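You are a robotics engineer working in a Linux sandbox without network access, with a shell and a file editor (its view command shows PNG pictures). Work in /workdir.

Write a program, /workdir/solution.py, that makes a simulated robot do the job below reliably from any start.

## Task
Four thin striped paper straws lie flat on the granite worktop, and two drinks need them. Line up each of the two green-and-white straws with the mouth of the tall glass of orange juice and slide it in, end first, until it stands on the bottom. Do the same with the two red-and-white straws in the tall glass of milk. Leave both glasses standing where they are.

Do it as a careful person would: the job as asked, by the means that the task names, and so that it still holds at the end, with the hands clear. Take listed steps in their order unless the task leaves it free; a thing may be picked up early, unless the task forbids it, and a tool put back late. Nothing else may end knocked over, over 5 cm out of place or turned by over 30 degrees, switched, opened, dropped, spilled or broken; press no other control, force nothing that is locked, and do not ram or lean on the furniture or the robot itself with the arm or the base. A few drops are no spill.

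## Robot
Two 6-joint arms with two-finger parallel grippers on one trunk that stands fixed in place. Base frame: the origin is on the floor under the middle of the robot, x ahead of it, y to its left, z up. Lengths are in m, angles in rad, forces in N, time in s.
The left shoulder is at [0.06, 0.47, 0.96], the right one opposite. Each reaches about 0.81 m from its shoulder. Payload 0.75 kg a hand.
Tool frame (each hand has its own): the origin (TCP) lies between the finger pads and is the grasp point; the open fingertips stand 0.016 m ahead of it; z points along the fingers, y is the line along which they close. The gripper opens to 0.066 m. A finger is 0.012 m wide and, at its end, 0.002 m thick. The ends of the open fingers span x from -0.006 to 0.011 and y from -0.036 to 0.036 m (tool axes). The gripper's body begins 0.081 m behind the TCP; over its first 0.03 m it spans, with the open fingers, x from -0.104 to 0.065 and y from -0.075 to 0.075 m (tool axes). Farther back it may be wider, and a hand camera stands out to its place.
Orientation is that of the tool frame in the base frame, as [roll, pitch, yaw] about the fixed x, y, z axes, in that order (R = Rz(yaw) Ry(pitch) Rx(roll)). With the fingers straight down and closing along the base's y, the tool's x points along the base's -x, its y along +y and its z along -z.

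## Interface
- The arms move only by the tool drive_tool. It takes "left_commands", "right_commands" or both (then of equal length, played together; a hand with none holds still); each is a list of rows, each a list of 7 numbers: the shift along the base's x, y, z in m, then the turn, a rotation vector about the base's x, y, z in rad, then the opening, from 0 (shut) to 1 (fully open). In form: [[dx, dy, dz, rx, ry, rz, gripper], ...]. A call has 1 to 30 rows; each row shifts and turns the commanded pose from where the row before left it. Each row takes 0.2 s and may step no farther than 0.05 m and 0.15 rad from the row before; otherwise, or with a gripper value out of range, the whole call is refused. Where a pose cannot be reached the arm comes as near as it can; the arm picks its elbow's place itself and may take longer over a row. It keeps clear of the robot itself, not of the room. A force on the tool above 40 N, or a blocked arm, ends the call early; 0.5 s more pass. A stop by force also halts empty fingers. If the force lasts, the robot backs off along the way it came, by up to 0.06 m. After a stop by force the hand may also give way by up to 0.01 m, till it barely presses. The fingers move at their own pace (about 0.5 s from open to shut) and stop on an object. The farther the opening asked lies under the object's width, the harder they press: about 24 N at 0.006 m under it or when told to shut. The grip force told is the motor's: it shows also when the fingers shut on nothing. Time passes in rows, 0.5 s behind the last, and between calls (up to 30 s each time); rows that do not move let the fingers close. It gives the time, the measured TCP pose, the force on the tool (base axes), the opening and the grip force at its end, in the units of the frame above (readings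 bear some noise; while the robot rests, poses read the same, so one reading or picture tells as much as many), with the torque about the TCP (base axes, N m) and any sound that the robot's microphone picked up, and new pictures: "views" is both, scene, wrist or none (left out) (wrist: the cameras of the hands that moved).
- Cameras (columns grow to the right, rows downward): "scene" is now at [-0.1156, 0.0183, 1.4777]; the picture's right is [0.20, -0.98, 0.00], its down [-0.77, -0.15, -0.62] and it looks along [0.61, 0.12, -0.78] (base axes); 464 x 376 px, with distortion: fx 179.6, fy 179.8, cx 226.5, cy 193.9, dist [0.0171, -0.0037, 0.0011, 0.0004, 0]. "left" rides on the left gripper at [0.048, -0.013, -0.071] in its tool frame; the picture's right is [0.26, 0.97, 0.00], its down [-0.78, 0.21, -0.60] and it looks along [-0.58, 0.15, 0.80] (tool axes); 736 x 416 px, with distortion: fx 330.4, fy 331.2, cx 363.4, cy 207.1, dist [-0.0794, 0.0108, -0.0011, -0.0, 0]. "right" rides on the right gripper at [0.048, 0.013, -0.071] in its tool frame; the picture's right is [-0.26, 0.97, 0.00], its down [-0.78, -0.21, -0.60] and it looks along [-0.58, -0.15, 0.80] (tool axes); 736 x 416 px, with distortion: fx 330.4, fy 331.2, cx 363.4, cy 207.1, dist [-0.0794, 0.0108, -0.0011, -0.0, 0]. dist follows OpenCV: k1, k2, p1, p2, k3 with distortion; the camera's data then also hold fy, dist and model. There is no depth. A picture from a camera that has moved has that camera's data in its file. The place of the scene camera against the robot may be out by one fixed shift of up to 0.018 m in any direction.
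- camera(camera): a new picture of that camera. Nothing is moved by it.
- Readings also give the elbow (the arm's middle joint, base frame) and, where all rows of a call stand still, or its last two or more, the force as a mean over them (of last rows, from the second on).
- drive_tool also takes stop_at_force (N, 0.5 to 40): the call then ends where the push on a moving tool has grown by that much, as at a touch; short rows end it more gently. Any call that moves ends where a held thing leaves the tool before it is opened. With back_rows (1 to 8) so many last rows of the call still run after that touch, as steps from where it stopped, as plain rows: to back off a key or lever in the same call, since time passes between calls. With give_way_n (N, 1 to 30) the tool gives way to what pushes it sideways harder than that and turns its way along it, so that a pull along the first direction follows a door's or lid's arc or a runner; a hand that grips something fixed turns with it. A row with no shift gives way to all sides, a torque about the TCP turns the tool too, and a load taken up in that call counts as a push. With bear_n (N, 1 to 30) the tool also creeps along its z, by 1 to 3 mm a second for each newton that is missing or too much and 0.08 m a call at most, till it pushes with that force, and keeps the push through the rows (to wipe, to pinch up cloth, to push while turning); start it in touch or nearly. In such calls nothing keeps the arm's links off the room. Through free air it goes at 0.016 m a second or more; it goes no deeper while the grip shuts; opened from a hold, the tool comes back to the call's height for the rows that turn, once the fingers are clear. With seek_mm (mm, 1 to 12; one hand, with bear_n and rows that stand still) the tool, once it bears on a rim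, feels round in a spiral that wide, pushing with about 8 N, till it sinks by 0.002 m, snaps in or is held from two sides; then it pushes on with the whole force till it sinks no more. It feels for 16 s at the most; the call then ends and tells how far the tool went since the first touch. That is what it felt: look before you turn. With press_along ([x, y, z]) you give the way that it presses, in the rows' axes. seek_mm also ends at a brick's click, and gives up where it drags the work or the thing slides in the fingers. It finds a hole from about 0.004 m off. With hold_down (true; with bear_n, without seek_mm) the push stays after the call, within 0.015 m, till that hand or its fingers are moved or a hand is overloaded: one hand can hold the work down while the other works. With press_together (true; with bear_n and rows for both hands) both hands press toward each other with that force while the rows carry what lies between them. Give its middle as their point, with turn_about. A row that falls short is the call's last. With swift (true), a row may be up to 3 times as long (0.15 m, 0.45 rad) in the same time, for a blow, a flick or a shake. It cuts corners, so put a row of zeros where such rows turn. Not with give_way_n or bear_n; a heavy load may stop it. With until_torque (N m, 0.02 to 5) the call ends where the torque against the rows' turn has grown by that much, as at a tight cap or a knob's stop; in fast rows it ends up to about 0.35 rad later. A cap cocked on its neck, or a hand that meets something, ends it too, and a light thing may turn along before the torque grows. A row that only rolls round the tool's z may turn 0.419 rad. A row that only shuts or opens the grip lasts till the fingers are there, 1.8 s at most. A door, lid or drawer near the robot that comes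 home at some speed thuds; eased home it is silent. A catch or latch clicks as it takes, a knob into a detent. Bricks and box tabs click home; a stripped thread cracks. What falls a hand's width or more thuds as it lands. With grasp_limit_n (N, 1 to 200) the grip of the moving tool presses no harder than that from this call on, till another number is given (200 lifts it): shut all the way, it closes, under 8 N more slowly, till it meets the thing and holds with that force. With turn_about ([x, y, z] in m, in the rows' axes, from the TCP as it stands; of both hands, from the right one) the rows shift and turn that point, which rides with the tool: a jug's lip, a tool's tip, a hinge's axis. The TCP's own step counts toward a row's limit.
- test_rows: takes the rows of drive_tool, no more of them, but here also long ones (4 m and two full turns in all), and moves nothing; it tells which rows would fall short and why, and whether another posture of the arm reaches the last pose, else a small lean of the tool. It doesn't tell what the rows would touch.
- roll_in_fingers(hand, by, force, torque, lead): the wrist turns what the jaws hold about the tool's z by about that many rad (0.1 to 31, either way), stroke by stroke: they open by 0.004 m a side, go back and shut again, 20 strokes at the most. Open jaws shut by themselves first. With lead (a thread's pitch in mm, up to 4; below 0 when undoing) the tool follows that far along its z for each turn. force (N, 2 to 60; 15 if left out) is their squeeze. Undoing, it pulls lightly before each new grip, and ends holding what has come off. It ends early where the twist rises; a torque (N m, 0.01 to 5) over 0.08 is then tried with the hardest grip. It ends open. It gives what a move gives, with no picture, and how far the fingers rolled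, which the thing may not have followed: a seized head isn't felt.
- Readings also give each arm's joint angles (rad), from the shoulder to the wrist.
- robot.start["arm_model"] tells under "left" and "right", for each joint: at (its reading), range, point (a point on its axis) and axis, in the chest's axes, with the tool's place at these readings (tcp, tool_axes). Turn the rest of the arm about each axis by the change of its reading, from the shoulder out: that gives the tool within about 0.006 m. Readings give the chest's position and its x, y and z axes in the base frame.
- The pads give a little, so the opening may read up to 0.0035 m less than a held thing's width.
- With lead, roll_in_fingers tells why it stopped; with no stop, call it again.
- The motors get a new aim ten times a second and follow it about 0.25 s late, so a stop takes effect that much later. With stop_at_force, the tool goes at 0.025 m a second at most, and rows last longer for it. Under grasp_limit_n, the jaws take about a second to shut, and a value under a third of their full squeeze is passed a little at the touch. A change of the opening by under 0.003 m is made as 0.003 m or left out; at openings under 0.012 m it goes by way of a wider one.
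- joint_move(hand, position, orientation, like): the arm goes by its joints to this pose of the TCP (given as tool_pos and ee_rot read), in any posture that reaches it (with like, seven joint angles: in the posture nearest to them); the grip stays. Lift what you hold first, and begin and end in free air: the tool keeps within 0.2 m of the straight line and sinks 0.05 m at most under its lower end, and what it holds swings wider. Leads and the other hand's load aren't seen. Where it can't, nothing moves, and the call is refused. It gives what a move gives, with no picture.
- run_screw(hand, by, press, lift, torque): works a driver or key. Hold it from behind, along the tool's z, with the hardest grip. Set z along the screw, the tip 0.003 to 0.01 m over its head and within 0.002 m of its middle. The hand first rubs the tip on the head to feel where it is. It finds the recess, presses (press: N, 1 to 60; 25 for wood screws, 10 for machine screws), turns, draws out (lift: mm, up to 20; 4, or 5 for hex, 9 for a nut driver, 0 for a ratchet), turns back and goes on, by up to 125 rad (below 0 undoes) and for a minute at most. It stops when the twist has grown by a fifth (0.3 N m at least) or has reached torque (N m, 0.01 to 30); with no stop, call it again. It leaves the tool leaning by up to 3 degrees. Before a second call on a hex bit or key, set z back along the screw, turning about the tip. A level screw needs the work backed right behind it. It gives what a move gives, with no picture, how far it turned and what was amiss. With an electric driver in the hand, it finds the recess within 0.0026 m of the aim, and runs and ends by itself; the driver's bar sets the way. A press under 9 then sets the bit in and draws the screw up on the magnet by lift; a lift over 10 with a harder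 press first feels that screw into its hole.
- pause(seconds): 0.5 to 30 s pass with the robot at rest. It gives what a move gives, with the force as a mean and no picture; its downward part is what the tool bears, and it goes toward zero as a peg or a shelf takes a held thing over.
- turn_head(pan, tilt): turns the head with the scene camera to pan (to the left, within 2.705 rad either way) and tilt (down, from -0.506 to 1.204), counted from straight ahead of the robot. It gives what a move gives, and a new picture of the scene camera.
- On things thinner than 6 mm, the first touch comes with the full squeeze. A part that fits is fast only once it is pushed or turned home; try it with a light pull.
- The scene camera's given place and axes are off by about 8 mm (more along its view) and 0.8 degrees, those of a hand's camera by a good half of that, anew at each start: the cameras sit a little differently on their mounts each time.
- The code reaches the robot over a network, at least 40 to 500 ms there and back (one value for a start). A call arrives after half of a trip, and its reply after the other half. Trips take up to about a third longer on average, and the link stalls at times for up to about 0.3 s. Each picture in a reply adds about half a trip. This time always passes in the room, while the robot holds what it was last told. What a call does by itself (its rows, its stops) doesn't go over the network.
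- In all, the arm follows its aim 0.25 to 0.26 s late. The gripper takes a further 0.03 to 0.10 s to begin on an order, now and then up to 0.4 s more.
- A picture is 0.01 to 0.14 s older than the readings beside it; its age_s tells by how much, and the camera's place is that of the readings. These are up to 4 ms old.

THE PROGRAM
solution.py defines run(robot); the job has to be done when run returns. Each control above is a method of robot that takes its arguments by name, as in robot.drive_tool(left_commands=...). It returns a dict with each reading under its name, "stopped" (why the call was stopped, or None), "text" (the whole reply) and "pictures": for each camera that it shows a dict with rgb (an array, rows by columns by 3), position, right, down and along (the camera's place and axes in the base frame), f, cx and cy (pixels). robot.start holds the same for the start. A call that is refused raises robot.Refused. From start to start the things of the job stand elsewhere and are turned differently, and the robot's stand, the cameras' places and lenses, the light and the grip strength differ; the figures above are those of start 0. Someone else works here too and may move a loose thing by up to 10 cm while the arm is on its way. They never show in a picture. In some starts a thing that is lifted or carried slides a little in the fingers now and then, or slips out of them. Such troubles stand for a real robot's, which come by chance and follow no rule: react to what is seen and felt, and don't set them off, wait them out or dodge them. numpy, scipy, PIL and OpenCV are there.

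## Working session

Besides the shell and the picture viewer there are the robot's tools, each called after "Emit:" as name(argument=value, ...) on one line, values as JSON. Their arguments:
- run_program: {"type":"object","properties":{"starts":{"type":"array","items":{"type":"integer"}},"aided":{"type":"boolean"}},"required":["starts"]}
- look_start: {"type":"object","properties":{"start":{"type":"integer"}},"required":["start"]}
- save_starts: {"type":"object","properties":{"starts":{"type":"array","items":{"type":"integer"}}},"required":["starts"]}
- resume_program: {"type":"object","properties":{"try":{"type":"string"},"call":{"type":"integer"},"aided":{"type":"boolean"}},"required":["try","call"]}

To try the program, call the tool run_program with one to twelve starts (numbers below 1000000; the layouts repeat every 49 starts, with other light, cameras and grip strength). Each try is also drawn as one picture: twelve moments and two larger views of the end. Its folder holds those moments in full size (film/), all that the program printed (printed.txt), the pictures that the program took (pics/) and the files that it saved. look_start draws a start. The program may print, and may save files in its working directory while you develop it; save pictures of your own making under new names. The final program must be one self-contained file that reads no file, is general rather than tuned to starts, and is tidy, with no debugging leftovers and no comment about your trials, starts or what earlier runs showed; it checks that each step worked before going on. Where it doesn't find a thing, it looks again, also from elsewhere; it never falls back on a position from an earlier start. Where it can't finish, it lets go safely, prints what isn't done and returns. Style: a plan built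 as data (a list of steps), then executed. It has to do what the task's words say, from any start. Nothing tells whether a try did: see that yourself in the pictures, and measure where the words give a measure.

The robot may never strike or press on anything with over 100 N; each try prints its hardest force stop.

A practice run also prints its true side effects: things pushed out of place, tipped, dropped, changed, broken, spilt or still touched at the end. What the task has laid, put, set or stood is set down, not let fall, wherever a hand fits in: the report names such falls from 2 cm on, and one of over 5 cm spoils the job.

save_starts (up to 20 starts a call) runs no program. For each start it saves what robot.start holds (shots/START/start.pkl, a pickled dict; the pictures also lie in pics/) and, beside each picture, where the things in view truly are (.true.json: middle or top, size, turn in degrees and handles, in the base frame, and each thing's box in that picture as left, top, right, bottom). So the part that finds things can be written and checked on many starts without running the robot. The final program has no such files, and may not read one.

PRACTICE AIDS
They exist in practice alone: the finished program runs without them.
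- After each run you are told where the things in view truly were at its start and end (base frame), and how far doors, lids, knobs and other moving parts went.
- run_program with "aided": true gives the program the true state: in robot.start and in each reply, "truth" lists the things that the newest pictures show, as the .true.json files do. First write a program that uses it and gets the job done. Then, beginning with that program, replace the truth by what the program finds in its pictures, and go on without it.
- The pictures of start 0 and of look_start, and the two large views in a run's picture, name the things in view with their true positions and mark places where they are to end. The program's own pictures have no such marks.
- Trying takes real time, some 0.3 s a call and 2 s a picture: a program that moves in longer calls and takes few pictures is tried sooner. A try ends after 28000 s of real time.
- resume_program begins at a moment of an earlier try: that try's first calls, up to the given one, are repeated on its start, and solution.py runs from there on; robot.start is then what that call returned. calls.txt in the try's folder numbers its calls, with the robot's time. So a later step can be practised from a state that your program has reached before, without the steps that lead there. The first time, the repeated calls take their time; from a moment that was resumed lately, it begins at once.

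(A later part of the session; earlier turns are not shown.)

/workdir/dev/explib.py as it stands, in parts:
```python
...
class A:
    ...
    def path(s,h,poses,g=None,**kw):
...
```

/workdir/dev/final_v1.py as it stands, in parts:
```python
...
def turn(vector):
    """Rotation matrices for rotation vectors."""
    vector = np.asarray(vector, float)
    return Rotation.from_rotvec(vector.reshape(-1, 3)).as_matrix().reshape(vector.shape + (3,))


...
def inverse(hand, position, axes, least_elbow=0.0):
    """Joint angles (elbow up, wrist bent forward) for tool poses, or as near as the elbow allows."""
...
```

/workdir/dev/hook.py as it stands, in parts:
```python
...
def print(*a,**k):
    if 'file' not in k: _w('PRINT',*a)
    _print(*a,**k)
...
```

Emit:
run_program(starts=[105,106,111,112,113,114,115,116,117,118], aided=true)

```text
start 105: the program ran to its end; ended at 588 s after 360 calls; force stops 2, the hardest at 40 N; side effects: none; picture: runs/043_start105/film.png
truly, at the start (base frame, m): paper straw middle [0.429, 0.18, 0.903], turned -178.0 degrees; glass top [0.588, 0.021, 0.914], turned -62.0 degrees; paper straw middle [0.358, 0.103, 0.903], turned 13.0 degrees; paper straw middle [0.387, -0.214, 0.903], turned -43.0 degrees; glass top [0.651, -0.082, 0.914], turned 148.0 degrees; paper straw middle [0.633, -0.241, 0.903], turned 81.0 degrees; tall glass middle [0.588, 0.021, 0.975], turned -62.0 degrees; tall glass middle [0.651, -0.082, 0.975], turned 148.0 degrees; top island storage unit drawer middle [0.502, -0.22, 0.78], slid to 0.0 (shut 0.0, open 0.475)
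truly, at the end (base frame, m): paper straw middle [0.578, 0.033, 1.01], turned 99.0 degrees; glass top [0.588, 0.021, 0.914], turned -62.0 degrees; paper straw middle [0.604, 0.016, 1.011], turned 164.0 degrees; paper straw middle [0.659, -0.066, 1.011], turned -125.0 degrees; glass top [0.651, -0.082, 0.914], turned 148.0 degrees; paper straw middle [0.636, -0.091, 1.01], turned -5.0 degrees
truly, parts that move: top island storage unit drawer slides from 0 (shut) to 475 (open) mm: 0 at the start, 0 to 0 on the way, 0 at the end; dial turns from 0 (shut) to 355 (open) degrees: 0 at the start, 0 to 0 on the way, 0 at the end; kitchen scale tare button slides from 0 (shut) to 2 (open) mm: -0 at the start, -0 to -0 on the way, -0 at the end; right island crockery cupboard door turns from 0 (shut) to 108 (open) degrees: 0 at the start, 0 to 0 on the way, 0 at the end; peeler swivel turns from -30 (shut) to 30 (open) degrees: 18.7 at the start, 18.7 to 18.7 on the way, 18.7 at the end; second island storage unit drawer slides from 0 (shut) to 475 (open) mm: 0 at the start, 0 to 0 on the way, 0 at the end
stand red straw 2 in the milk: the right arm stopped: stopped in row 9 (right hand): the force on the tool passed its limit at 40 N (the readings are from after the stop); the commanded pose is now the measured one
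stand red straw 2 in the milk: the right arm stopped: stopped in row 9 (right hand): the force on the tool passed its limit at 40 N (the readings are from after the stop); the commanded pose is now the measured one

start 106: the program ran to its end; ended at 456 s after 261 calls; force stops 0; side effects: none; picture: runs/043_start106/film.png
truly, at the start (base frame, m): paper straw middle [0.508, 0.178, 0.903], turned -98.0 degrees; glass top [0.619, 0.117, 0.914], turned -104.0 degrees; paper straw middle [0.402, 0.104, 0.903], turned -122.0 degrees; paper straw middle [0.537, -0.185, 0.903], turned 67.0 degrees; glass top [0.513, -0.029, 0.914], turned 175.0 degrees; paper straw middle [0.633, -0.127, 0.903], turned -76.0 degrees; tall glass middle [0.513, -0.029, 0.975], turned 175.0 degrees; top island storage unit drawer middle [0.502, -0.12, 0.78], slid to 0.0 (shut 0.0, open 0.475); tall glass middle [0.619, 0.117, 0.975], turned -104.0 degrees; top island utensil unit drawer middle [0.502, 0.98, 0.78], slid to 0.0 (shut 0.0, open 0.475); dial middle [0.61, -0.33, 0.948], turned to 0.0 degrees (shut 0.0, open 355.0)
truly, at the end (base frame, m): paper straw middle [0.603, 0.121, 1.01], turned 18.0 degrees; glass top [0.619, 0.117, 0.914], turned -104.0 degrees; paper straw middle [0.629, 0.104, 1.011], turned -46.0 degrees; paper straw middle [0.529, -0.023, 1.011], turned -168.0 degrees; glass top [0.513, -0.029, 0.914], turned 176.0 degrees; paper straw middle [0.513, -0.019, 1.008], turned 85.0 degrees
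truly, parts that move: top island storage unit drawer slides from 0 (shut) to 475 (open) mm: 0 at the start, 0 to 0 on the way, 0 at the end; top island utensil unit drawer slides from 0 (shut) to 475 (open) mm: 0 at the start, 0 to 0 on the way, 0 at the end; dial turns from 0 (shut) to 355 (open) degrees: 0 at the start, 0 to 0 on the way, 0 at the end; kitchen scale tare button slides from 0 (shut) to 2 (open) mm: -0 at the start, -0 to -0 on the way, -0 at the end; second island storage unit drawer slides from 0 (shut) to 475 (open) mm: 0 at the start, 0 to 0 on the way, 0 at the end; peeler swivel turns from -30 (shut) to 30 (open) degrees: 18.7 at the start, 18.7 to 18.7 on the way, 18.7 at the end
stand red straw 2 in the milk: the straw is not seen in the fingers

start 111: the program ran to its end; ended at 398 s after 286 calls; force stops 0; side effects: none; picture: runs/043_start111/film.png
truly, at the start (base frame, m): paper straw middle [0.5, 0.25, 0.903], turned -90.0 degrees; glass top [0.556, 0.076, 0.914], turned -18.0 degrees; paper straw middle [0.383, 0.287, 0.903], turned -130.0 degrees; paper straw middle [0.373, -0.053, 0.903], turned -73.0 degrees; glass top [0.598, -0.079, 0.914], turned 0.0 degrees; paper straw middle [0.57, -0.183, 0.903], turned 17.0 degrees; tall glass middle [0.556, 0.076, 0.975], turned -18.0 degrees; tall glass middle [0.598, -0.079, 0.975], turned 0.0 degrees; top island storage unit drawer middle [0.502, -0.12, 0.78], slid to 0.0 (shut 0.0, open 0.475)
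truly, at the end (base frame, m): paper straw middle [0.542, 0.069, 1.01], turned -120.0 degrees; glass top [0.556, 0.076, 0.914], turned -18.0 degrees; paper straw middle [0.571, 0.069, 1.01], turned -16.0 degrees; paper straw middle [0.614, -0.075, 1.011], turned 10.0 degrees; glass top [0.598, -0.079, 0.914], turned 0.0 degrees; paper straw middle [0.586, -0.069, 1.01], turned -70.0 degrees
truly, parts that move: top island storage unit drawer slides from 0 (shut) to 475 (open) mm: 0 at the start, 0 to 0 on the way, 0 at the end; dial turns from 0 (shut) to 355 (open) degrees: 0 at the start, 0 to 0 on the way, 0 at the end; kitchen scale tare button slides from 0 (shut) to 2 (open) mm: -0 at the start, -0 to -0 on the way, -0 at the end; right island crockery cupboard door turns from 0 (shut) to 108 (open) degrees: 0 at the start, 0 to 0 on the way, 0 at the end; peeler swivel turns from -30 (shut) to 30 (open) degrees: 18.7 at the start, 18.7 to 18.7 on the way, 18.7 at the end; second island storage unit drawer slides from 0 (shut) to 475 (open) mm: 0 at the start, 0 to 0 on the way, 0 at the end; third island storage unit drawer slides from 0 (shut) to 475 (open) mm: 0 at the start, 0 to 0 on the way, 0 at the end

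start 112: the program ran to its end; ended at 382 s after 290 calls; force stops 0; side effects: none; picture: runs/043_start112/film.png
truly, at the start (base frame, m): paper straw middle [0.369, 0.269, 0.903], turned 81.0 degrees; glass top [0.514, 0.152, 0.914], turned -109.0 degrees; paper straw middle [0.343, 0.105, 0.903], turned -9.0 degrees; paper straw middle [0.363, -0.033, 0.903], turned -26.0 degrees; glass top [0.571, -0.007, 0.914], turned 76.0 degrees; paper straw middle [0.463, -0.251, 0.903], turned -85.0 degrees; tall glass middle [0.514, 0.152, 0.975], turned -109.0 degrees; tall glass middle [0.571, -0.007, 0.975], turned 76.0 degrees; top island storage unit drawer middle [0.502, -0.12, 0.78], slid to 0.0 (shut 0.0, open 0.475); dial middle [0.61, -0.33, 0.948], turned to 0.0 degrees (shut 0.0, open 355.0); kitchen timer middle [0.61, -0.33, 0.917], turned -80.0 degrees
truly, at the end (base frame, m): paper straw middle [0.528, 0.144, 1.01], turned 162.0 degrees; glass top [0.514, 0.152, 0.914], turned -109.0 degrees; paper straw middle [0.5, 0.146, 1.01], turned 51.0 degrees; paper straw middle [0.586, -0.014, 1.011], turned 162.0 degrees; glass top [0.571, -0.007, 0.914], turned 76.0 degrees; paper straw middle [0.561, -0.016, 1.009], turned 66.0 degrees
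truly, parts that move: top island storage unit drawer slides from 0 (shut) to 475 (open) mm: 0 at the start, 0 to 0 on the way, 0 at the end; dial turns from 0 (shut) to 355 (open) degrees: 0 at the start, 0 to 0 on the way, 0 at the end; kitchen scale tare button slides from 0 (shut) to 2 (open) mm: -0 at the start, -0 to -0 on the way, -0 at the end; peeler swivel turns from -30 (shut) to 30 (open) degrees: 18.7 at the start, 18.7 to 18.7 on the way, 18.7 at the end; second island storage unit drawer slides from 0 (shut) to 475 (open) mm: 0 at the start, 0 to 0 on the way, 0 at the end; right island crockery cupboard door turns from 0 (shut) to 108 (open) degrees: 0 at the start, 0 to 0 on the way, 0 at the end

start 113: the program ran to its end; ended at 415 s after 320 calls; force stops 0; side effects: none; picture: runs/043_start113/film.png
truly, at the start (base frame, m): paper straw middle [0.566, 0.113, 0.903], turned -8.0 degrees; glass top [0.485, -0.009, 0.914], turned 16.0 degrees; paper straw middle [0.347, 0.211, 0.903], turned -88.0 degrees; paper straw middle [0.344, -0.083, 0.903], turned 152.0 degrees; glass top [0.664, -0.133, 0.914], turned 168.0 degrees; paper straw middle [0.556, -0.251, 0.903], turned 7.0 degrees; tall glass middle [0.485, -0.009, 0.975], turned 16.0 degrees; top island storage unit drawer middle [0.502, -0.17, 0.78], slid to 0.0 (shut 0.0, open 0.475); tall glass middle [0.664, -0.133, 0.975], turned 168.0 degrees; dial middle [0.61, -0.38, 0.948], turned to 0.0 degrees (shut 0.0, open 355.0); kitchen timer middle [0.61, -0.38, 0.917], turned -80.0 degrees; top island utensil unit drawer middle [0.502, 0.93, 0.78], slid to 0.0 (shut 0.0, open 0.475); mango middle [0.679, 0.952, 0.926], turned -21.0 degrees; carrot middle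 [0.769, 0.666, 0.914], turned 164.0 degrees
truly, at the end (base frame, m): paper straw middle [0.473, -0.017, 1.01], turned 56.0 degrees; glass top [0.485, -0.009, 0.914], turned 16.0 degrees; paper straw middle [0.499, -0.018, 1.011], turned -26.0 degrees; paper straw middle [0.675, -0.12, 1.011], turned 38.0 degrees; glass top [0.664, -0.133, 0.914], turned 168.0 degrees; paper straw middle [0.651, -0.147, 1.011], turned 17.0 degrees
truly, parts that move: top island storage unit drawer slides from 0 (shut) to 475 (open) mm: 0 at the start, 0 to 0 on the way, 0 at the end; dial turns from 0 (shut) to 355 (open) degrees: 0 at the start, 0 to 0 on the way, 0 at the end; top island utensil unit drawer slides from 0 (shut) to 475 (open) mm: 0 at the start, 0 to 0 on the way, 0 at the end; kitchen scale tare button slides from 0 (shut) to 2 (open) mm: -0 at the start, -0 to -0 on the way, -0 at the end; right island crockery cupboard door turns from 0 (shut) to 108 (open) degrees: 0 at the start, 0 to 0 on the way, 0 at the end; peeler swivel turns from -30 (shut) to 30 (open) degrees: 18.7 at the start, 18.7 to 18.7 on the way, 18.7 at the end; second island storage unit drawer slides from 0 (shut) to 475 (open) mm: 0 at the start, 0 to 0 on the way, 0 at the end; third island storage unit drawer slides from 0 (shut) to 475 (open) mm: 0 at the start, 0 to 0 on the way, 0 at the end

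start 114: the program ran to its end; ended at 485 s after 298 calls; force stops 0; side effects: none; picture: runs/043_start114/film.png
truly, at the start (base frame, m): paper straw middle [0.431, 0.321, 0.903], turned -70.0 degrees; glass top [0.574, 0.208, 0.914], turned 53.0 degrees; paper straw middle [0.328, 0.253, 0.903], turned -90.0 degrees; paper straw middle [0.348, -0.186, 0.903], turned 175.0 degrees; glass top [0.625, -0.025, 0.914], turned -139.0 degrees; paper straw middle [0.429, -0.263, 0.903], turned -3.0 degrees; tall glass middle [0.574, 0.208, 0.975], turned 53.0 degrees; tall glass middle [0.625, -0.025, 0.975], turned -139.0 degrees; top island storage unit drawer middle [0.502, -0.12, 0.78], slid to 0.0 (shut 0.0, open 0.475); dial middle [0.61, -0.33, 0.948], turned to 0.0 degrees (shut 0.0, open 355.0); kitchen timer middle [0.61, -0.33, 0.917], turned -80.0 degrees
truly, at the end (base frame, m): paper straw middle [0.569, 0.194, 1.009], turned -88.0 degrees; glass top [0.574, 0.208, 0.914], turned 53.0 degrees; paper straw middle [0.589, 0.211, 1.01], turned 15.0 degrees; paper straw middle [0.634, -0.011, 1.011], turned 59.0 degrees; glass top [0.625, -0.025, 0.914], turned -139.0 degrees; paper straw middle [0.617, -0.035, 1.008], turned -93.0 degrees
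truly, parts that move: top island storage unit drawer slides from 0 (shut) to 475 (open) mm: 0 at the start, 0 to 0 on the way, 0 at the end; dial turns from 0 (shut) to 355 (open) degrees: 0 at the start, 0 to 0 on the way, 0 at the end; kitchen scale tare button slides from 0 (shut) to 2 (open) mm: -0 at the start, -0 to -0 on the way, -0 at the end; right island crockery cupboard door turns from 0 (shut) to 108 (open) degrees: 0 at the start, 0 to 0 on the way, 0 at the end; second island storage unit drawer slides from 0 (shut) to 475 (open) mm: 0 at the start, 0 to 0 on the way, 0 at the end; peeler swivel turns from -30 (shut) to 30 (open) degrees: 18.7 at the start, 18.7 to 18.7 on the way, 18.7 at the end; third island storage unit drawer slides from 0 (shut) to 475 (open) mm: 0 at the start, 0 to 0 on the way, 0 at the end

start 115: the program ran to its end; ended at 400 s after 298 calls; force stops 0; side effects: none; picture: runs/043_start115/film.png
truly, at the start (base frame, m): paper straw middle [0.469, 0.192, 0.903], turned -92.0 degrees; glass top [0.562, 0.135, 0.914], turned 65.0 degrees; paper straw middle [0.417, 0.289, 0.903], turned -103.0 degrees; paper straw middle [0.381, 0.001, 0.903], turned 100.0 degrees; glass top [0.474, -0.077, 0.914], turned 43.0 degrees; paper straw middle [0.51, -0.307, 0.903], turned -82.0 degrees; tall glass middle [0.474, -0.077, 0.975], turned 43.0 degrees; tall glass middle [0.562, 0.135, 0.975], turned 65.0 degrees; top island storage unit drawer middle [0.502, -0.12, 0.78], slid to 0.0 (shut 0.0, open 0.475); dial middle [0.61, -0.33, 0.948], turned to 0.0 degrees (shut 0.0, open 355.0)
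truly, at the end (base frame, m): paper straw middle [0.552, 0.146, 1.009], turned -80.0 degrees; glass top [0.562, 0.135, 0.914], turned 66.0 degrees; paper straw middle [0.579, 0.134, 1.011], turned -4.0 degrees; paper straw middle [0.484, -0.09, 1.011], turned -57.0 degrees; glass top [0.474, -0.077, 0.914], turned 43.0 degrees; paper straw middle [0.476, -0.063, 1.009], turned -127.0 degrees
truly, parts that move: top island storage unit drawer slides from 0 (shut) to 475 (open) mm: 0 at the start, 0 to 0 on the way, 0 at the end; dial turns from 0 (shut) to 355 (open) degrees: 0 at the start, 0 to 0 on the way, 0 at the end; kitchen scale tare button slides from 0 (shut) to 2 (open) mm: -0 at the start, -0 to -0 on the way, -0 at the end; peeler swivel turns from -30 (shut) to 30 (open) degrees: 18.7 at the start, 18.7 to 18.7 on the way, 18.7 at the end; second island storage unit drawer slides from 0 (shut) to 475 (open) mm: 0 at the start, 0 to 0 on the way, 0 at the end; third island storage unit drawer slides from 0 (shut) to 475 (open) mm: 0 at the start, 0 to 0 on the way, 0 at the end

start 116: the program ran to its end; ended at 402 s after 281 calls; force stops 0; side effects: none; picture: runs/043_start116/film.png
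truly, at the start (base frame, m): paper straw middle [0.524, 0.205, 0.903], turned -61.0 degrees; glass top [0.421, 0.019, 0.914], turned -91.0 degrees; paper straw middle [0.396, 0.308, 0.903], turned -107.0 degrees; paper straw middle [0.339, -0.129, 0.903], turned -96.0 degrees; glass top [0.524, -0.025, 0.914], turned 115.0 degrees; paper straw middle [0.385, -0.142, 0.903], turned -86.0 degrees; tall glass middle [0.421, 0.019, 0.975], turned -91.0 degrees; tall glass middle [0.524, -0.025, 0.975], turned 115.0 degrees; top island storage unit drawer middle [0.502, -0.12, 0.78], slid to 0.0 (shut 0.0, open 0.475); dial middle [0.61, -0.33, 0.948], turned to 0.0 degrees (shut 0.0, open 355.0); kitchen timer middle [0.61, -0.33, 0.917], turned -80.0 degrees
truly, at the end (base frame, m): paper straw middle [0.436, 0.013, 1.011], turned 155.0 degrees; glass top [0.421, 0.019, 0.914], turned -91.0 degrees; paper straw middle [0.411, 0.031, 1.01], turned 86.0 degrees; paper straw middle [0.528, -0.009, 1.011], turned 70.0 degrees; glass top [0.524, -0.025, 0.914], turned 115.0 degrees; paper straw middle [0.511, -0.027, 1.009], turned 170.0 degrees
truly, parts that move: top island storage unit drawer slides from 0 (shut) to 475 (open) mm: 0 at the start, 0 to 0 on the way, 0 at the end; dial turns from 0 (shut) to 355 (open) degrees: 0 at the start, 0 to 0 on the way, 0 at the end; kitchen scale tare button slides from 0 (shut) to 2 (open) mm: -0 at the start, -0 to -0 on the way, -0 at the end; right island crockery cupboard door turns from 0 (shut) to 108 (open) degrees: 0 at the start, 0 to 0 on the way, 0 at the end; second island storage unit drawer slides from 0 (shut) to 475 (open) mm: 0 at the start, 0 to 0 on the way, 0 at the end; third island storage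 unit drawer slides from 0 (shut) to 475 (open) mm: 0 at the start, 0 to 0 on the way, 0 at the end; peeler swivel turns from -30 (shut) to 30 (open) degrees: 18.7 at the start, 18.7 to 18.7 on the way, 18.7 at the end

start 117: the program ran to its end; ended at 431 s after 271 calls; force stops 0; side effects: none; picture: runs/043_start117/film.png
truly, at the start (base frame, m): paper straw middle [0.486, 0.193, 0.903], turned -125.0 degrees; glass top [0.61, 0.153, 0.914], turned 42.0 degrees; paper straw middle [0.319, 0.178, 0.903], turned -114.0 degrees; paper straw middle [0.337, -0.109, 0.903], turned 165.0 degrees; glass top [0.585, -0.08, 0.914], turned -155.0 degrees; paper straw middle [0.449, -0.23, 0.903], turned -8.0 degrees; tall glass middle [0.585, -0.08, 0.975], turned -155.0 degrees; tall glass middle [0.61, 0.153, 0.975], turned 42.0 degrees; top island storage unit drawer middle [0.502, -0.12, 0.78], slid to 0.0 (shut 0.0, open 0.475); dial middle [0.61, -0.33, 0.948], turned to 0.0 degrees (shut 0.0, open 355.0)
truly, at the end (base frame, m): paper straw middle [0.617, 0.137, 1.011], turned -48.0 degrees; glass top [0.61, 0.153, 0.914], turned 42.0 degrees; paper straw middle [0.596, 0.164, 1.011], turned 169.0 degrees; paper straw middle [0.592, -0.064, 1.011], turned -126.0 degrees; glass top [0.585, -0.08, 0.914], turned -155.0 degrees; paper straw middle [0.57, -0.088, 1.011], turned -174.0 degrees
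truly, parts that move: top island storage unit drawer slides from 0 (shut) to 475 (open) mm: 0 at the start, 0 to 0 on the way, 0 at the end; dial turns from 0 (shut) to 355 (open) degrees: 0 at the start, 0 to 0 on the way, 0 at the end; kitchen scale tare button slides from 0 (shut) to 2 (open) mm: -0 at the start, -0 to -0 on the way, -0 at the end; peeler swivel turns from -30 (shut) to 30 (open) degrees: 18.7 at the start, 18.7 to 18.7 on the way, 18.7 at the end; second island storage unit drawer slides from 0 (shut) to 475 (open) mm: 0 at the start, 0 to 0 on the way, 0 at the end; right island crockery cupboard door turns from 0 (shut) to 108 (open) degrees: 0 at the start, 0 to 0 on the way, 0 at the end; third island storage unit drawer slides from 0 (shut) to 475 (open) mm: 0 at the start, 0 to 0 on the way, 0 at the end

start 118: the program ran to its end; ended at 378 s after 275 calls; force stops 0; side effects: none; picture: runs/043_start118/film.png
truly, at the start (base frame, m): paper straw middle [0.512, 0.17, 0.903], turned -91.0 degrees; glass top [0.665, 0.114, 0.914], turned -63.0 degrees; paper straw middle [0.436, 0.122, 0.903], turned -69.0 degrees; paper straw middle [0.385, -0.204, 0.903], turned -69.0 degrees; glass top [0.486, -0.069, 0.914], turned 90.0 degrees; paper straw middle [0.539, -0.283, 0.903], turned 62.0 degrees; tall glass middle [0.486, -0.069, 0.975], turned 90.0 degrees; top island storage unit drawer middle [0.552, -0.12, 0.78], slid to 0.0 (shut 0.0, open 0.475); dial middle [0.66, -0.33, 0.948], turned to 0.0 degrees (shut 0.0, open 355.0); kitchen timer middle [0.66, -0.33, 0.917], turned -80.0 degrees
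truly, at the end (base frame, m): paper straw middle [0.681, 0.11, 1.011], turned 166.0 degrees; glass top [0.665, 0.114, 0.914], turned -63.0 degrees; paper straw middle [0.651, 0.122, 1.01], turned -68.0 degrees; paper straw middle [0.494, -0.055, 1.011], turned -119.0 degrees; glass top [0.486, -0.069, 0.914], turned 90.0 degrees; paper straw middle [0.489, -0.083, 1.009], turned -42.0 degrees
truly, parts that move: top island storage unit drawer slides from 0 (shut) to 475 (open) mm: 0 at the start, 0 to 0 on the way, 0 at the end; dial turns from 0 (shut) to 355 (open) degrees: 0 at the start, 0 to 0 on the way, 0 at the end; kitchen scale tare button slides from 0 (shut) to 2 (open) mm: -0 at the start, -0 to -0 on the way, -0 at the end; peeler swivel turns from -30 (shut) to 30 (open) degrees: 18.7 at the start, 18.7 to 18.7 on the way, 18.7 at the end; right island crockery cupboard door turns from 0 (shut) to 108 (open) degrees: 0 at the start, 0 to 0 on the way, 0 at the end; second island storage unit drawer slides from 0 (shut) to 475 (open) mm: 0 at the start, 0 to 0 on the way, 0 at the end; third island storage unit drawer slides from 0 (shut) to 475 (open) mm: 0 at the start, 0 to 0 on the way, 0 at the end
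```

```bash
cd /workdir; show(){ n=$(grep -n "$2" runs/$1/dev.txt | sed -n ${3:-1}p | cut -d: -f1); sed -n "1,$((n+${5:-12}))p" runs/$1/dev.txt | grep -v TRUE | tail -${4:-24} | cut -c1-230; echo; }; show 043_start105 "PRINT.*stopped" 1 16 6; show 043_start105 "PRINT.*stopped" 2 14 6
```

```text
 506.6    #316 r p [ 0.6228 -0.3123  0.9172] lag [ -2.   -1.8 -10.2] [-1 11 13 -2 -3  3] F -5 op 10.5/10.5/0.0  q [ 0.3   0.84  0.74 -0.07  1.46 -1.11]
 508.1    #317 r p [ 0.6229 -0.3122  0.9173] lag [ -1.9  -1.7 -10.1] [-1 11 11 -2 -2  3] F -5 op 5.8/5.5/1.6  q [ 0.3   0.84  0.74 -0.07  1.46 -1.11]
 509.3    #318 r p [ 0.621  -0.3124  0.933 ] lag [ -3.3  -1.8 -16.4] [ -1   4  45  -2 -21   3] F -7 op 5.8/5.5/1.6  q [ 0.3   0.84  0.68 -0.07  1.53 -1.11]
 509.3         miss [-2.1 -0.3 -8. ] [-0.2  0.5  0.1]
 510.7    #319 r p [ 0.6151 -0.3144  0.9818] lag [ -2.2  -1.7 -16.9] [ -1 -27 109  -2 -56   8] F -10 op 5.8/5.5/1.6 foot [ 0.6452 -0.1423  0.9656] q [ 0.3   0.85  0.49 -0.07  1.7  -1.12]
 510.7         miss [-5.5 -2.  -4.5] [-0.1  0.2 -0.1]
 510.7 LINE_UP ['red']
 510.7 PARK []
 514.6    REPLY stopped in row 9 (right hand): the force on the tool passed its limit at 40 N (the readings are from after the stop); the commanded pose is now the measured one ['stops so far: 1, the hardest at 40 N', 'stopped in 
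 514.6 PRINT stand red straw 2 in the milk: the right arm stopped: stopped in row 9 (right hand): the force on the tool passed its limit at 40 N (the readings are from after the stop); the commanded pose is now the measured one
 514.6 RECOVER []
 514.6 PICK_UP ['red']
 514.6 LINE_UP ['red']
 514.6 PARK []
 514.6 ANCHOR []
 516.7    REPLY None ['stops so far: 1, the hardest at 40 N']

 514.6 RECOVER []
 514.6 PICK_UP ['red']
 514.6 LINE_UP ['red']
 514.6 PARK []
 514.6 ANCHOR []
 516.7    REPLY None ['stops so far: 1, the hardest at 40 N']
 519.2    REPLY stopped in row 9 (right hand): the force on the tool passed its limit at 40 N (the readings are from after the stop); the commanded pose is now the measured one ['stops so far: 2, the hardest at 40 N', 'stopped in 
 519.2 PRINT stand red straw 2 in the milk: the right arm stopped: stopped in row 9 (right hand): the force on the tool passed its limit at 40 N (the readings are from after the stop); the commanded pose is now the measured one
 519.2 RECOVER []
 519.2 PICK_UP ['red']
 519.2 LINE_UP ['red']
 519.2 PARK []
 519.2 ANCHOR []
 521.3    REPLY None ['stops so far: 2, the hardest at 40 N']
```

```bash
cd /workdir; show(){ n=$(grep -n "$2" runs/$1/dev.txt | sed -n ${3:-1}p | cut -d: -f1); sed -n "1,$((n+${5:-12}))p" runs/$1/dev.txt | grep -v "TRUE.*\[0.914\|miss" | tail -${4:-24} | cut -c1-210; echo; }; show 043_start106 "PRINT.*not seen" 1 26 14; show 041_start22 "PRINT.*not seen" 1 20 10
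```

```text
 384.9    #229 r p [ 0.6541 -0.1971  0.9203] lag [ 2.2 -1.  -7.3] [ -2  13  -2   0 -10  -5] F 3 op 11.0/10.3/0.0  q [ 0.33  0.9   0.68  0.35  1.15 -1.63]
 386.2    #230 r p [ 0.6528 -0.1973  0.9203] lag [ 0.9 -1.2 -7.3] [-2 15 -7 -3  2 -1] F -2 op 5.5/5.3/1.8  q [ 0.33  0.9   0.68  0.34  1.16 -1.63]
 387.6    #231 r p [ 0.6541 -0.1965  0.9383] lag [ -0.3  -1.2 -12.7] [ -2  26 -14   0  14   3] F -5 op 5.5/5.3/1.4  q [ 0.33  0.93  0.58  0.34  1.24 -1.6 ]
 389.0    #232 r p [ 0.6489 -0.1974  0.9654] lag [ -1.   -0.8 -40.5] [  0  32  59   0 -23  -7] F -8 op 5.5/5.3/1.7 foot [ 0.611  -0.029   0.9535] q [ 0.34  0.93  0.47  0.32  1.35 -1.56]
 389.0 LINE_UP ['red']
 389.0 PARK []
 400.8    #234 r p [ 0.5126 -0.0411  1.2435] lag [ 3.8 -1.8 -9.2] [-6  9  3 -6 12 -3] F -14 op 5.5/5.3/1.3 foot [ 0.5154 -0.0349  1.0706] q [0.61 0.42 0.78 0.63 0.91 2.51]
 402.2    #235 r p [ 0.5104 -0.0376  1.2519] lag [ 13.4   5.3 -30.8] [-5 44  6 -4  6  1] F 13 op 5.5/5.3/1.7 foot [ 0.5146 -0.0268  1.0793] q [0.61 0.42 0.77 0.63 0.9  2.52]
 403.3    #236 r p [ 0.5079 -0.0381  1.2558] lag [ 12.6   6.5 -27. ] [-2 44  1 -1  0 -2] F 13 op 5.5/5.3/1.8 foot [ 0.5138 -0.027   1.0833] q [0.62 0.41 0.77 0.64 0.9  2.51]
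 404.4    REPLY None ['heard: thud']
 404.4    #237 r p [ 0.5074 -0.0385  1.2544] lag [ 11.2   7.3 -25.4] [ 0 44 -4 -4  1  2] F 5 op 5.5/4.8/0.1 foot [ 0.5122 -0.0285  1.0817] q [0.62 0.41 0.77 0.63 0.9  2.52]
 404.4 LOOK_AT []
 408.4    #238 l p [0.4122 0.1206 1.1956] lag [ 1.6  1.5 -8.4] [ 1  3 19  9  0 -2] F -9 op 66.0/66.0/0.1  q [-0.68  0.29  0.8  -0.25  1.6   0.17]
 408.4    #239 PIC left ties 9 off [-0.2  1.5 -0. ] [-0.08  0.    0.01]
 408.4    find_glass [239] milk -> [0.5115, -0.0256, 1.05]
 408.4    #240 PIC right ties 1 off [-0.  -0.  -0.1] [-0.04  0.01 -0.01]
 408.4    find_held [239, 240] red -> None
 408.4 PRINT stand red straw 2 in the milk: the straw is not seen in the fingers
 408.4 RECOVER []
 411.3    #241 r p [ 0.5066 -0.0391  1.2549] lag [ 10.5   6.6 -24.9] [ 0 40  1 -3  1  1] F 6 op 5.5/4.8/0.0 foot [ 0.5114 -0.0291  1.0822] q [0.62 0.41 0.78 0.63 0.9  2.52]
 412.4    #242 r p [ 0.5065 -0.0392  1.255 ] lag [ 10.4   6.5 -24.8] [ 0 39  2 -3  1  1] F 5 op 5.5/4.8/0.1 foot [ 0.5113 -0.0292  1.0823] q [0.62 0.41 0.78 0.63 0.9  2.52]
 413.5    #243 r p [ 0.5064 -0.0393  1.2551] lag [ 10.3   6.4 -24.7] [ 0 39  2 -3  1  1] F 4 op 5.5/4.8/0.1 foot [ 0.5112 -0.0293  1.0824] q [0.62 0.4  0.78 0.63 0.9  2.52]
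 413.5 LOOK_AT []
 418.6    #244 l p [0.4624 0.1282 1.3078] lag [ 10.7 -10.8 -28.7] [ -3  38  19   1   5 -10] F -3 op 66.0/66.0/0.0  q [-0.68  0.2   0.74 -0.06  1.22  2.46]
 418.6    #245 PIC left ties 9 off [0.9 1.1 0.7] [-0.1   0.06  0.06]
 418.6    #246 PIC right ties 1 off [ 0.  -0.1 -0. ] [-0.03  0.03 -0.02]

 426.1    #306 r p [0.556  0.0453 1.1828] lag [  2.    1.9 -11.5] [-2 10  9  3 -4  0] F 0 op 5.6/5.1/0.1 foot [0.5791 0.0441 1.0057] q [ 0.93  0.66  0.85 -1.55  0.45 -1.66]
 427.0    #307 r p [0.5588 0.0476 1.1529] lag [ 2.2 -0.5 -5.1] [-4  4  5 -3 -6  4] F 5 op 5.6/5.1/0.0 foot [0.5793 0.0401 0.9756] q [ 0.93  0.68  0.9  -1.62  0.46 -1.6 ]
 427.9    #308 r p [0.5584 0.0497 1.1477] lag [ 2.4 -0.2 -6.9] [-4  7  5 -4 -3 10] F 4 op 5.6/5.1/0.1 foot [0.5773 0.0421 0.9702] q [ 0.93  0.69  0.9  -1.62  0.46 -1.59]
 428.8    #309 r p [0.5597 0.0537 1.122 ] lag [ 1.6  0.4 -6.1] [-3  7  4 -8 -4 16] F 5 op 5.6/5.1/0.0 foot [0.5768 0.0403 0.9447] q [ 0.93  0.71  0.92 -1.66  0.46 -1.55]
 429.8    #310 r p [0.562  0.0554 1.101 ] lag [ 1.8  0.4 -7.9] [-2 10  3 -5 -1  9] F 5 op 5.6/5.1/0.1 foot [0.5772 0.0363 0.924 ] q [ 0.93  0.74  0.94 -1.68  0.47 -1.55]
 429.8 FEEL_DOWN []
 430.6    #311 r p [0.5629 0.0563 1.0919] lag [  1.9  -0.3 -12.2] [-3 10 11 -5 -1  8] F 1 op 5.6/5.1/0.0 foot [0.576  0.0341 0.9151] q [ 0.93  0.75  0.93 -1.66  0.47 -1.57]
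 431.7    #312 r p [0.5625 0.057  1.092 ] lag [ 1.8 -0.1 -5.8] [ -2   8  -3  15  -2 -17] F 4 op 5.6/5.1/0.0 foot [0.5767 0.0361 0.9151] q [ 0.94  0.75  0.94 -1.69  0.47 -1.54]
 432.6    #313 r p [0.5622 0.0574 1.0873] lag [ 1.4  0.5 -6.9] [-2  8  0  9 -5 -7] F 5 op 5.6/5.1/0.1 foot [0.5761 0.0373 0.9103] q [ 0.94  0.75  0.95 -1.72  0.47 -1.5 ]
 432.6   touch at -0.003580319090289663
 432.6    #314 PIC left ties 8 off [-0.1  0.4  0.7] [-0.21  0.05  0.02]
 432.6    #315 PIC right ties 0 off [ 0. -0.  0.] [ 0.  0. -0.]
 432.6    find_held [314, 315] red -> None
 432.6 PRINT stand red straw 2 in the milk: the straw is not seen in the fingers
 432.6 RECOVER []
 434.9    #316 r p [0.5599 0.0559 1.1099] lag [  4.6   7.4 -45.3] [  1  51  21 -18   2  24] F -7 op 5.6/5.1/0.0 foot [0.576  0.0412 0.9326] q [ 0.94  0.73  0.93 -1.69  0.47 -1.52]
 435.8    #317 r p [0.5574 0.0493 1.1479] lag [  5.2   9.  -44.7] [  2  47  29 -30   3  34] F -7 op 5.6/5.1/0.1 foot [0.5769 0.0415 0.9705] q [ 0.93  0.69  0.91 -1.63  0.46 -1.58]
 436.7    #318 r p [0.5559 0.0431 1.1831] lag [  6.8   8.5 -44.4] [ -1  37  45 -31  -2  33] F -7 op 5.6/5.1/0.1 foot [0.5787 0.041  1.0059] q [ 0.92  0.65  0.86 -1.55  0.44 -1.66]
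 437.8    #319 r p [0.5525 0.0397 1.2311] lag [  3.8  -0.1 -11.3] [ -6   1  25 -13  -6  13] F -2 op 5.6/5.1/0.0 foot [0.5799 0.0493 1.0548] q [ 0.93  0.66  0.73 -1.42  0.45 -1.8 ]
 438.7    #320 r p [0.5514 0.0394 1.2459] lag [  3.9   1.7 -11.9] [ -6   5  18   5 -10  -3] F -3 op 5.6/5.1/0.0 foot [0.5786 0.0521 1.0697] q [ 0.93  0.67  0.67 -1.32  0.46 -1.9 ]
```

```bash
cd /workdir; n=$(grep -n "PINCH" runs/041_start22/dev.txt | tail -1 | cut -d: -f1); sed -n "$((n-1)),\$p" runs/041_start22/dev.txt | grep -v "TRUE.*\[0.914\|miss" | sed 's/lag.*F / F /; s/q \[.*//' | cut -c1-170 | awk 'NR<3 || /LINE_UP/{f=(NR>2)} NR<3||f{print}' | head -32; grep -l thud runs/0{3[4-9],4*}_*/dev.txt | while read f; do echo $f $(grep -c thud $f); done
```

```text
 359.2    grasp ('right', np.float64(11.52), array([ 0.5578, -0.1048,  0.9151]), array([ 0.2765,  0.2528, -0.9272]), [[0.022, -0.0, 0.013], [-0.175, -0.0, 0.013]])
 359.2 PINCH ['red']
 395.9 LINE_UP ['red']
 395.9 PARK []
 411.4    #294 r p [0.5561 0.0322 1.2425]  F 0 op 5.6/5.7/1.0 foot [0.5808 0.0445 1.0692] 
 412.4    #295 r p [0.5518 0.035  1.2497]  F -4 op 5.6/5.7/1.2 foot [0.5784 0.0475 1.0767] 
 412.4 LOOK_AT []
 417.6    #296 l p [0.5723 0.2829 1.1775]  F -3 op 66.0/65.9/0.0  
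 417.6    #297 PIC left ties 8 off [-0.2  0.2  0.7] [-0.32  0.06  0.07]
 417.6         TRUE {'name': 'paper straw', 'centre': [0.572, 0.047, 1.174], 'size': [0.197, 0.006, 0.006], 'yaw': -149.0, 'tilt': 90, 'foot_top_z': [1.076, 1.273]}
 417.6    find_glass [297] milk -> [0.585, 0.0514, 1.05]
 417.6    #298 PIC right ties 0 off [0. 0. 0.] [-0.  0. -0.]
 417.6         TRUE {'name': 'paper straw', 'centre': [0.572, 0.047, 1.174], 'size': [0.197, 0.006, 0.006], 'yaw': -149.0, 'tilt': 90, 'foot_top_z': [1.076, 1.273]}
 417.6    find_held [297, 298] red -> [[0.017, -0.0007, 0.015], [-0.1799, 0.0025, 0.0117]]
 419.6    #299 r p [0.5514 0.0352 1.2573]  F -2 op 5.6/5.7/1.3 foot [0.5802 0.05   1.08  ] 
 419.6    way cost 2.9501458163577765 feet [[-0.006, -0.0008, 0.03], [-0.0082, -0.0152, -0.136]] leans [[-0.09, -0.05, 1.0], [-0.0, 0.16, 1.0]] pointing [0.8906 0.4548 0.
 419.6 ENTER ['red']
 420.7    #300 r p [0.5517 0.0378 1.2466]  F 2 op 5.6/5.7/1.5 foot [0.5792 0.0505 1.0689] 
 421.6    #301 r p [0.5557 0.0411 1.2116]  F 2 op 5.6/5.7/1.1 foot [0.5811 0.0466 1.0331] 
 422.8    #302 r p [0.5524 0.0433 1.2184]  F -7 op 5.6/5.7/0.7 foot [0.5775 0.0503 1.04  ] 
 422.8    #303 PIC left ties 8 off [-0.1  0.3  0.7] [-0.25  0.06  0.04]
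 422.8         TRUE {'name': 'paper straw', 'centre': [0.572, 0.054, 1.142], 'size': [0.197, 0.006, 0.006], 'yaw': -156.0, 'tilt': 90, 'foot_top_z': [1.043, 1.24]}
 422.8    find_glass [303] milk -> [0.585, 0.0515, 1.05]
 422.8    #304 PIC right ties 0 off [-0.  0.  0.] [ 0. -0. -0.]
 422.8         TRUE {'name': 'paper straw', 'centre': [0.572, 0.054, 1.142], 'size': [0.197, 0.006, 0.006], 'yaw': -156.0, 'tilt': 90, 'foot_top_z': [1.043, 1.24]}
 422.8    find_held [303, 304] red -> [[0.0187, -0.0007, 0.0159], [-0.1782, 0.0025, 0.0121]]
 422.8 SLIDE_DOWN ['red']
 424.9    #305 r p [0.5529 0.0447 1.1882]  F -0 op 5.6/5.3/0.0 foot [0.576  0.0464 1.011 ] 
 426.1    #306 r p [0.556  0.0453 1.1828]  F 0 op 5.6/5.1/0.1 foot [0.5791 0.0441 1.0057] 
 427.0    #307 r p [0.5588 0.0476 1.1529]  F 5 op 5.6/5.1/0.0 foot [0.5793 0.0401 0.9756] 
 427.9    #308 r p [0.5584 0.0497 1.1477]  F 4 op 5.6/5.1/0.1 foot [0.5773 0.0421 0.9702] 
 428.8    #309 r p [0.5597 0.0537 1.122 ]  F 5 op 5.6/5.1/0.0 foot [0.5768 0.0403 0.9447] 
runs/043_start106/dev.txt 1
```

```bash
cd /workdir; cat > dev/t55.py <<'EOF'
import sys,pickle,numpy as np
sys.path.insert(0,'/workdir/dev')
import importlib.util
sp=importlib.util.spec_from_file_location('S','/workdir/dev/final_v1.py');S=importlib.util.module_from_spec(sp);sys.modules['S']=S;sp.loader.exec_module(S)
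from scipy.spatial.transform import Rotation as R
np.set_printoptions(precision=2,suppress=True,linewidth=200)
EV,C=pickle.load(open('runs/%s/log.pkl'%sys.argv[1],'rb'))
for n,(name,kw,rep) in enumerate(EV):
    if rep.get('stopped') and 'force' in rep['stopped']:
        h='right' if 'right_commands' in kw else 'left'
        prev=next(e[2] for e in EV[n-1::-1] if h+'_tool_pos' in e[2])
        p=np.array(prev[h+'_tool_pos']);A=R.from_euler('xyz',prev[h+'_ee_rot']).as_matrix()
        print(n,'from',S.inverse(h,p,A),'stop at',np.array(rep[h+'_joint angles']),'F',rep[h+'_contact_force'],rep[h+'_wrist_torque'])
        for i,r in enumerate(kw[h+'_commands'][:12]):
            p=p+r[:3];A=S.turn(np.array(r[3:6]))@A;print('   ',i+1,S.inverse(h,p,A),p)
EOF
python dev/t55.py 043_start105
```

```text
320 from [ 0.3   0.85  0.49 -0.11  1.73 -1.21] stop at [ 0.27  0.82  0.    0.53 -0.03  1.61 -0.86] F [-25.2, -8.6, -9.2] [0.2, -0.35, -0.01]
    1 [ 0.3   0.84  0.5  -0.1   1.71 -1.16] [ 0.61 -0.32  0.98]
    2 [ 0.29  0.83  0.52 -0.09  1.68 -1.11] [ 0.62 -0.32  0.99]
    3 [ 0.29  0.82  0.53 -0.08  1.66 -1.06] [ 0.62 -0.32  0.99]
    4 [ 0.28  0.81  0.54 -0.06  1.64 -1.01] [ 0.62 -0.32  0.99]
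    5 [ 0.28  0.8   0.56 -0.05  1.62 -0.96] [ 0.62 -0.32  0.99]
    6 [ 0.27  0.78  0.58 -0.04  1.6  -0.91] [ 0.62 -0.32  1.  ]
    7 [ 0.27  0.77  0.59 -0.03  1.58 -0.86] [ 0.63 -0.32  1.  ]
    8 [ 0.26  0.76  0.61 -0.01  1.55 -0.82] [ 0.63 -0.32  1.  ]
    9 [ 0.26  0.74  0.63 -0.    1.53 -0.77] [ 0.63 -0.32  1.01]
    10 [ 0.25  0.73  0.65  0.01  1.51 -0.72] [ 0.63 -0.32  1.01]
    11 [ 0.25  0.72  0.66  0.02  1.48 -0.67] [ 0.63 -0.32  1.01]
    12 [ 0.24  0.7   0.68  0.04  1.46 -0.62] [ 0.63 -0.32  1.01]
322 from [ 0.27  0.83  0.55 -0.03  1.61 -0.86] stop at [ 0.27  0.81  0.    0.65  0.13  1.51 -0.56] F [-24.3, -7.0, -8.6] [0.21, -0.38, -0.08]
    1 [ 0.27  0.82  0.56 -0.01  1.59 -0.82] [ 0.63 -0.31  0.98]
    2 [ 0.27  0.81  0.58  0.02  1.58 -0.77] [ 0.63 -0.31  0.98]
    3 [ 0.27  0.8   0.59  0.05  1.56 -0.73] [ 0.62 -0.31  0.98]
    4 [ 0.27  0.8   0.61  0.07  1.55 -0.68] [ 0.62 -0.3   0.98]
    5 [ 0.27  0.79  0.63  0.1   1.53 -0.64] [ 0.62 -0.3   0.98]
    6 [ 0.27  0.78  0.64  0.12  1.52 -0.59] [ 0.62 -0.29  0.98]
    7 [ 0.26  0.77  0.66  0.15  1.5  -0.55] [ 0.62 -0.29  0.98]
    8 [ 0.26  0.76  0.68  0.18  1.49 -0.5 ] [ 0.62 -0.28  0.98]
    9 [ 0.26  0.76  0.69  0.2   1.47 -0.46] [ 0.62 -0.28  0.98]
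    10 [ 0.26  0.75  0.71  0.23  1.45 -0.41] [ 0.62 -0.27  0.98]
    11 [ 0.26  0.74  0.73  0.26  1.44 -0.37] [ 0.62 -0.27  0.98]
    12 [ 0.26  0.73  0.74  0.28  1.42 -0.32] [ 0.62 -0.27  0.99]
```

```bash
cd /workdir; cat > dev/t56.py <<'EOF'
import sys,glob,pickle,re,numpy as np
for r in sys.argv[1:]:
  for d in sorted(glob.glob('runs/%s_*'%r)):
    try: EV,C=pickle.load(open(d+'/log.pkl','rb'))
    except Exception as e: continue
    known=[];new=[]
    for n,(name,kw,rep) in enumerate(EV):
        for t in rep.get('truth') or []:
            if (t['name']=='paper straw' and t['centre'][2]<0.905) or t['name']=='tall glass':
                c=np.array(t['centre'])
                if not any(np.linalg.norm(c-k)<0.012 for k in known):
                    known.append(c)
                    if len(known)>6: new.append((n,t['name'],c.tolist()))
    txt=open(d+'/dev.txt').read();rolls=[]
    for m in re.finditer(r"grasp \('\w+', np.float64\(([\d.]+)\), array\(\[[^\]]*\]\), array\(\[([^\]]*)\]\), \[\[([^\]]*)\], \[([^\]]*)\]",txt):
        z=np.array([float(x) for x in m[2].split(',')]);a=np.array(eval(m[3]))-np.array(eval(m[4]));cp=abs(a[0])/np.linalg.norm(a)
        rolls.append((round(np.degrees(np.arccos(min(1,-z[2]/cp)))),round(np.degrees(np.arccos(cp)))))
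    print(d[5:],[x for x in rolls if x[0]>4],new)
EOF
python dev/t56.py 034 035 036 037 041 043 | grep -v "\[\] \[\]" | cut -c1-200
```

```text
034_start13 [(8, 10)] [(921, 'paper straw', [0.512, 0.249, 0.903]), (1239, 'paper straw', [0.575, -0.197, 0.903]), (1464, 'paper straw', [0.573, -0.167, 0.903]), (1556, 'paper straw', [0.586, -0.192, 
034_start15 [(8, 0)] [(120, 'paper straw', [0.362, 0.212, 0.903]), (277, 'paper straw', [0.569, 0.126, 0.903]), (319, 'paper straw', [0.568, 0.095, 0.903]), (504, 'paper straw', [0.349, -0.072, 0.903]
034_start16 [] [(119, 'paper straw', [0.311, 0.255, 0.903]), (420, 'paper straw', [0.414, 0.318, 0.903]), (900, 'paper straw', [0.436, 0.332, 0.903]), (1267, 'paper straw', [0.43, -0.275, 0.903]), (15
034_start17 [] [(411, 'paper straw', [0.43, 0.293, 0.903]), (517, 'paper straw', [0.457, 0.194, 0.903]), (712, 'paper straw', [0.483, 0.191, 0.903]), (1195, 'paper straw', [0.498, -0.308, 0.903]), (17
034_start31 [(15, 0)] [(629, 'paper straw', [0.5, 0.226, 0.903]), (1222, 'paper straw', [0.469, -0.109, 0.903])]
034_start7 [(15, 10)] [(191, 'paper straw', [0.354, 0.116, 0.903]), (348, 'paper straw', [0.426, 0.193, 0.903]), (603, 'paper straw', [0.376, -0.224, 0.903]), (749, 'paper straw', [0.645, -0.244, 0.90
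035_start13 [(8, 10)] [(676, 'paper straw', [0.512, 0.248, 0.903]), (1066, 'paper straw', [0.575, -0.195, 0.903])]
035_start21 [(15, 10)] []
035_start22 [(15, 20)] [(853, 'paper straw', [0.624, -0.149, 0.903])]
035_start31 [(15, 0)] []
035_start7 [(15, 10)] [(322, 'paper straw', [0.428, 0.193, 0.903]), (593, 'paper straw', [0.379, -0.223, 0.903]), (1400, 'paper straw', [0.648, -0.242, 0.902])]
036_start13 [(8, 10)] [(180, 'paper straw', [0.372, 0.298, 0.903]), (476, 'paper straw', [0.512, 0.25, 0.903])]
036_start21 [(15, 10)] [(230, 'paper straw', [0.339, 0.116, 0.903]), (627, 'paper straw', [0.516, 0.013, 0.903])]
036_start22 [(22, 0)] [(1066, 'paper straw', [0.622, -0.147, 0.903])]
036_start23 [] [(906, 'paper straw', [0.374, 0.013, 0.903])]
036_start31 [(15, 0)] [(191, 'paper straw', [0.523, 0.047, 0.903]), (326, 'paper straw', [0.532, 0.034, 0.903])]
036_start7 [(15, 10)] []
037_start21 [(15, 0)] []
037_start22 [(22, 10)] []
037_start27 [(22, 10), (22, 10), (22, 10), (22, 10), (22, 10), (22, 20), (22, 20)] [(243, 'paper straw', [0.533, 0.142, 0.903]), (381, 'paper straw', [0.532, 0.129, 0.903]), (658, 'paper straw', [0.52
037_start28 [(8, 10), (8, 30)] []
037_start31 [(15, 0)] []
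037_start7 [(8, 0)] []
041_start21 [(15, 10)] []
041_start22 [(22, 0)] []
041_start27 [(22, 10)] []
041_start28 [(8, 10), (8, 30)] []
041_start31 [(15, 0)] []
041_start35 [(8, 10)] []
041_start42 [(8, 10)] []
041_start48 [(8, 0), (8, 10)] []
041_start7 [(8, 0)] []
041_start8 [(22, 20), (22, 20), (22, 20)] []
043_start105 [(8, 0)] []
043_start106 [(22, 20)] []
043_start111 [(8, 10)] []
043_start113 [(8, 0)] []
```

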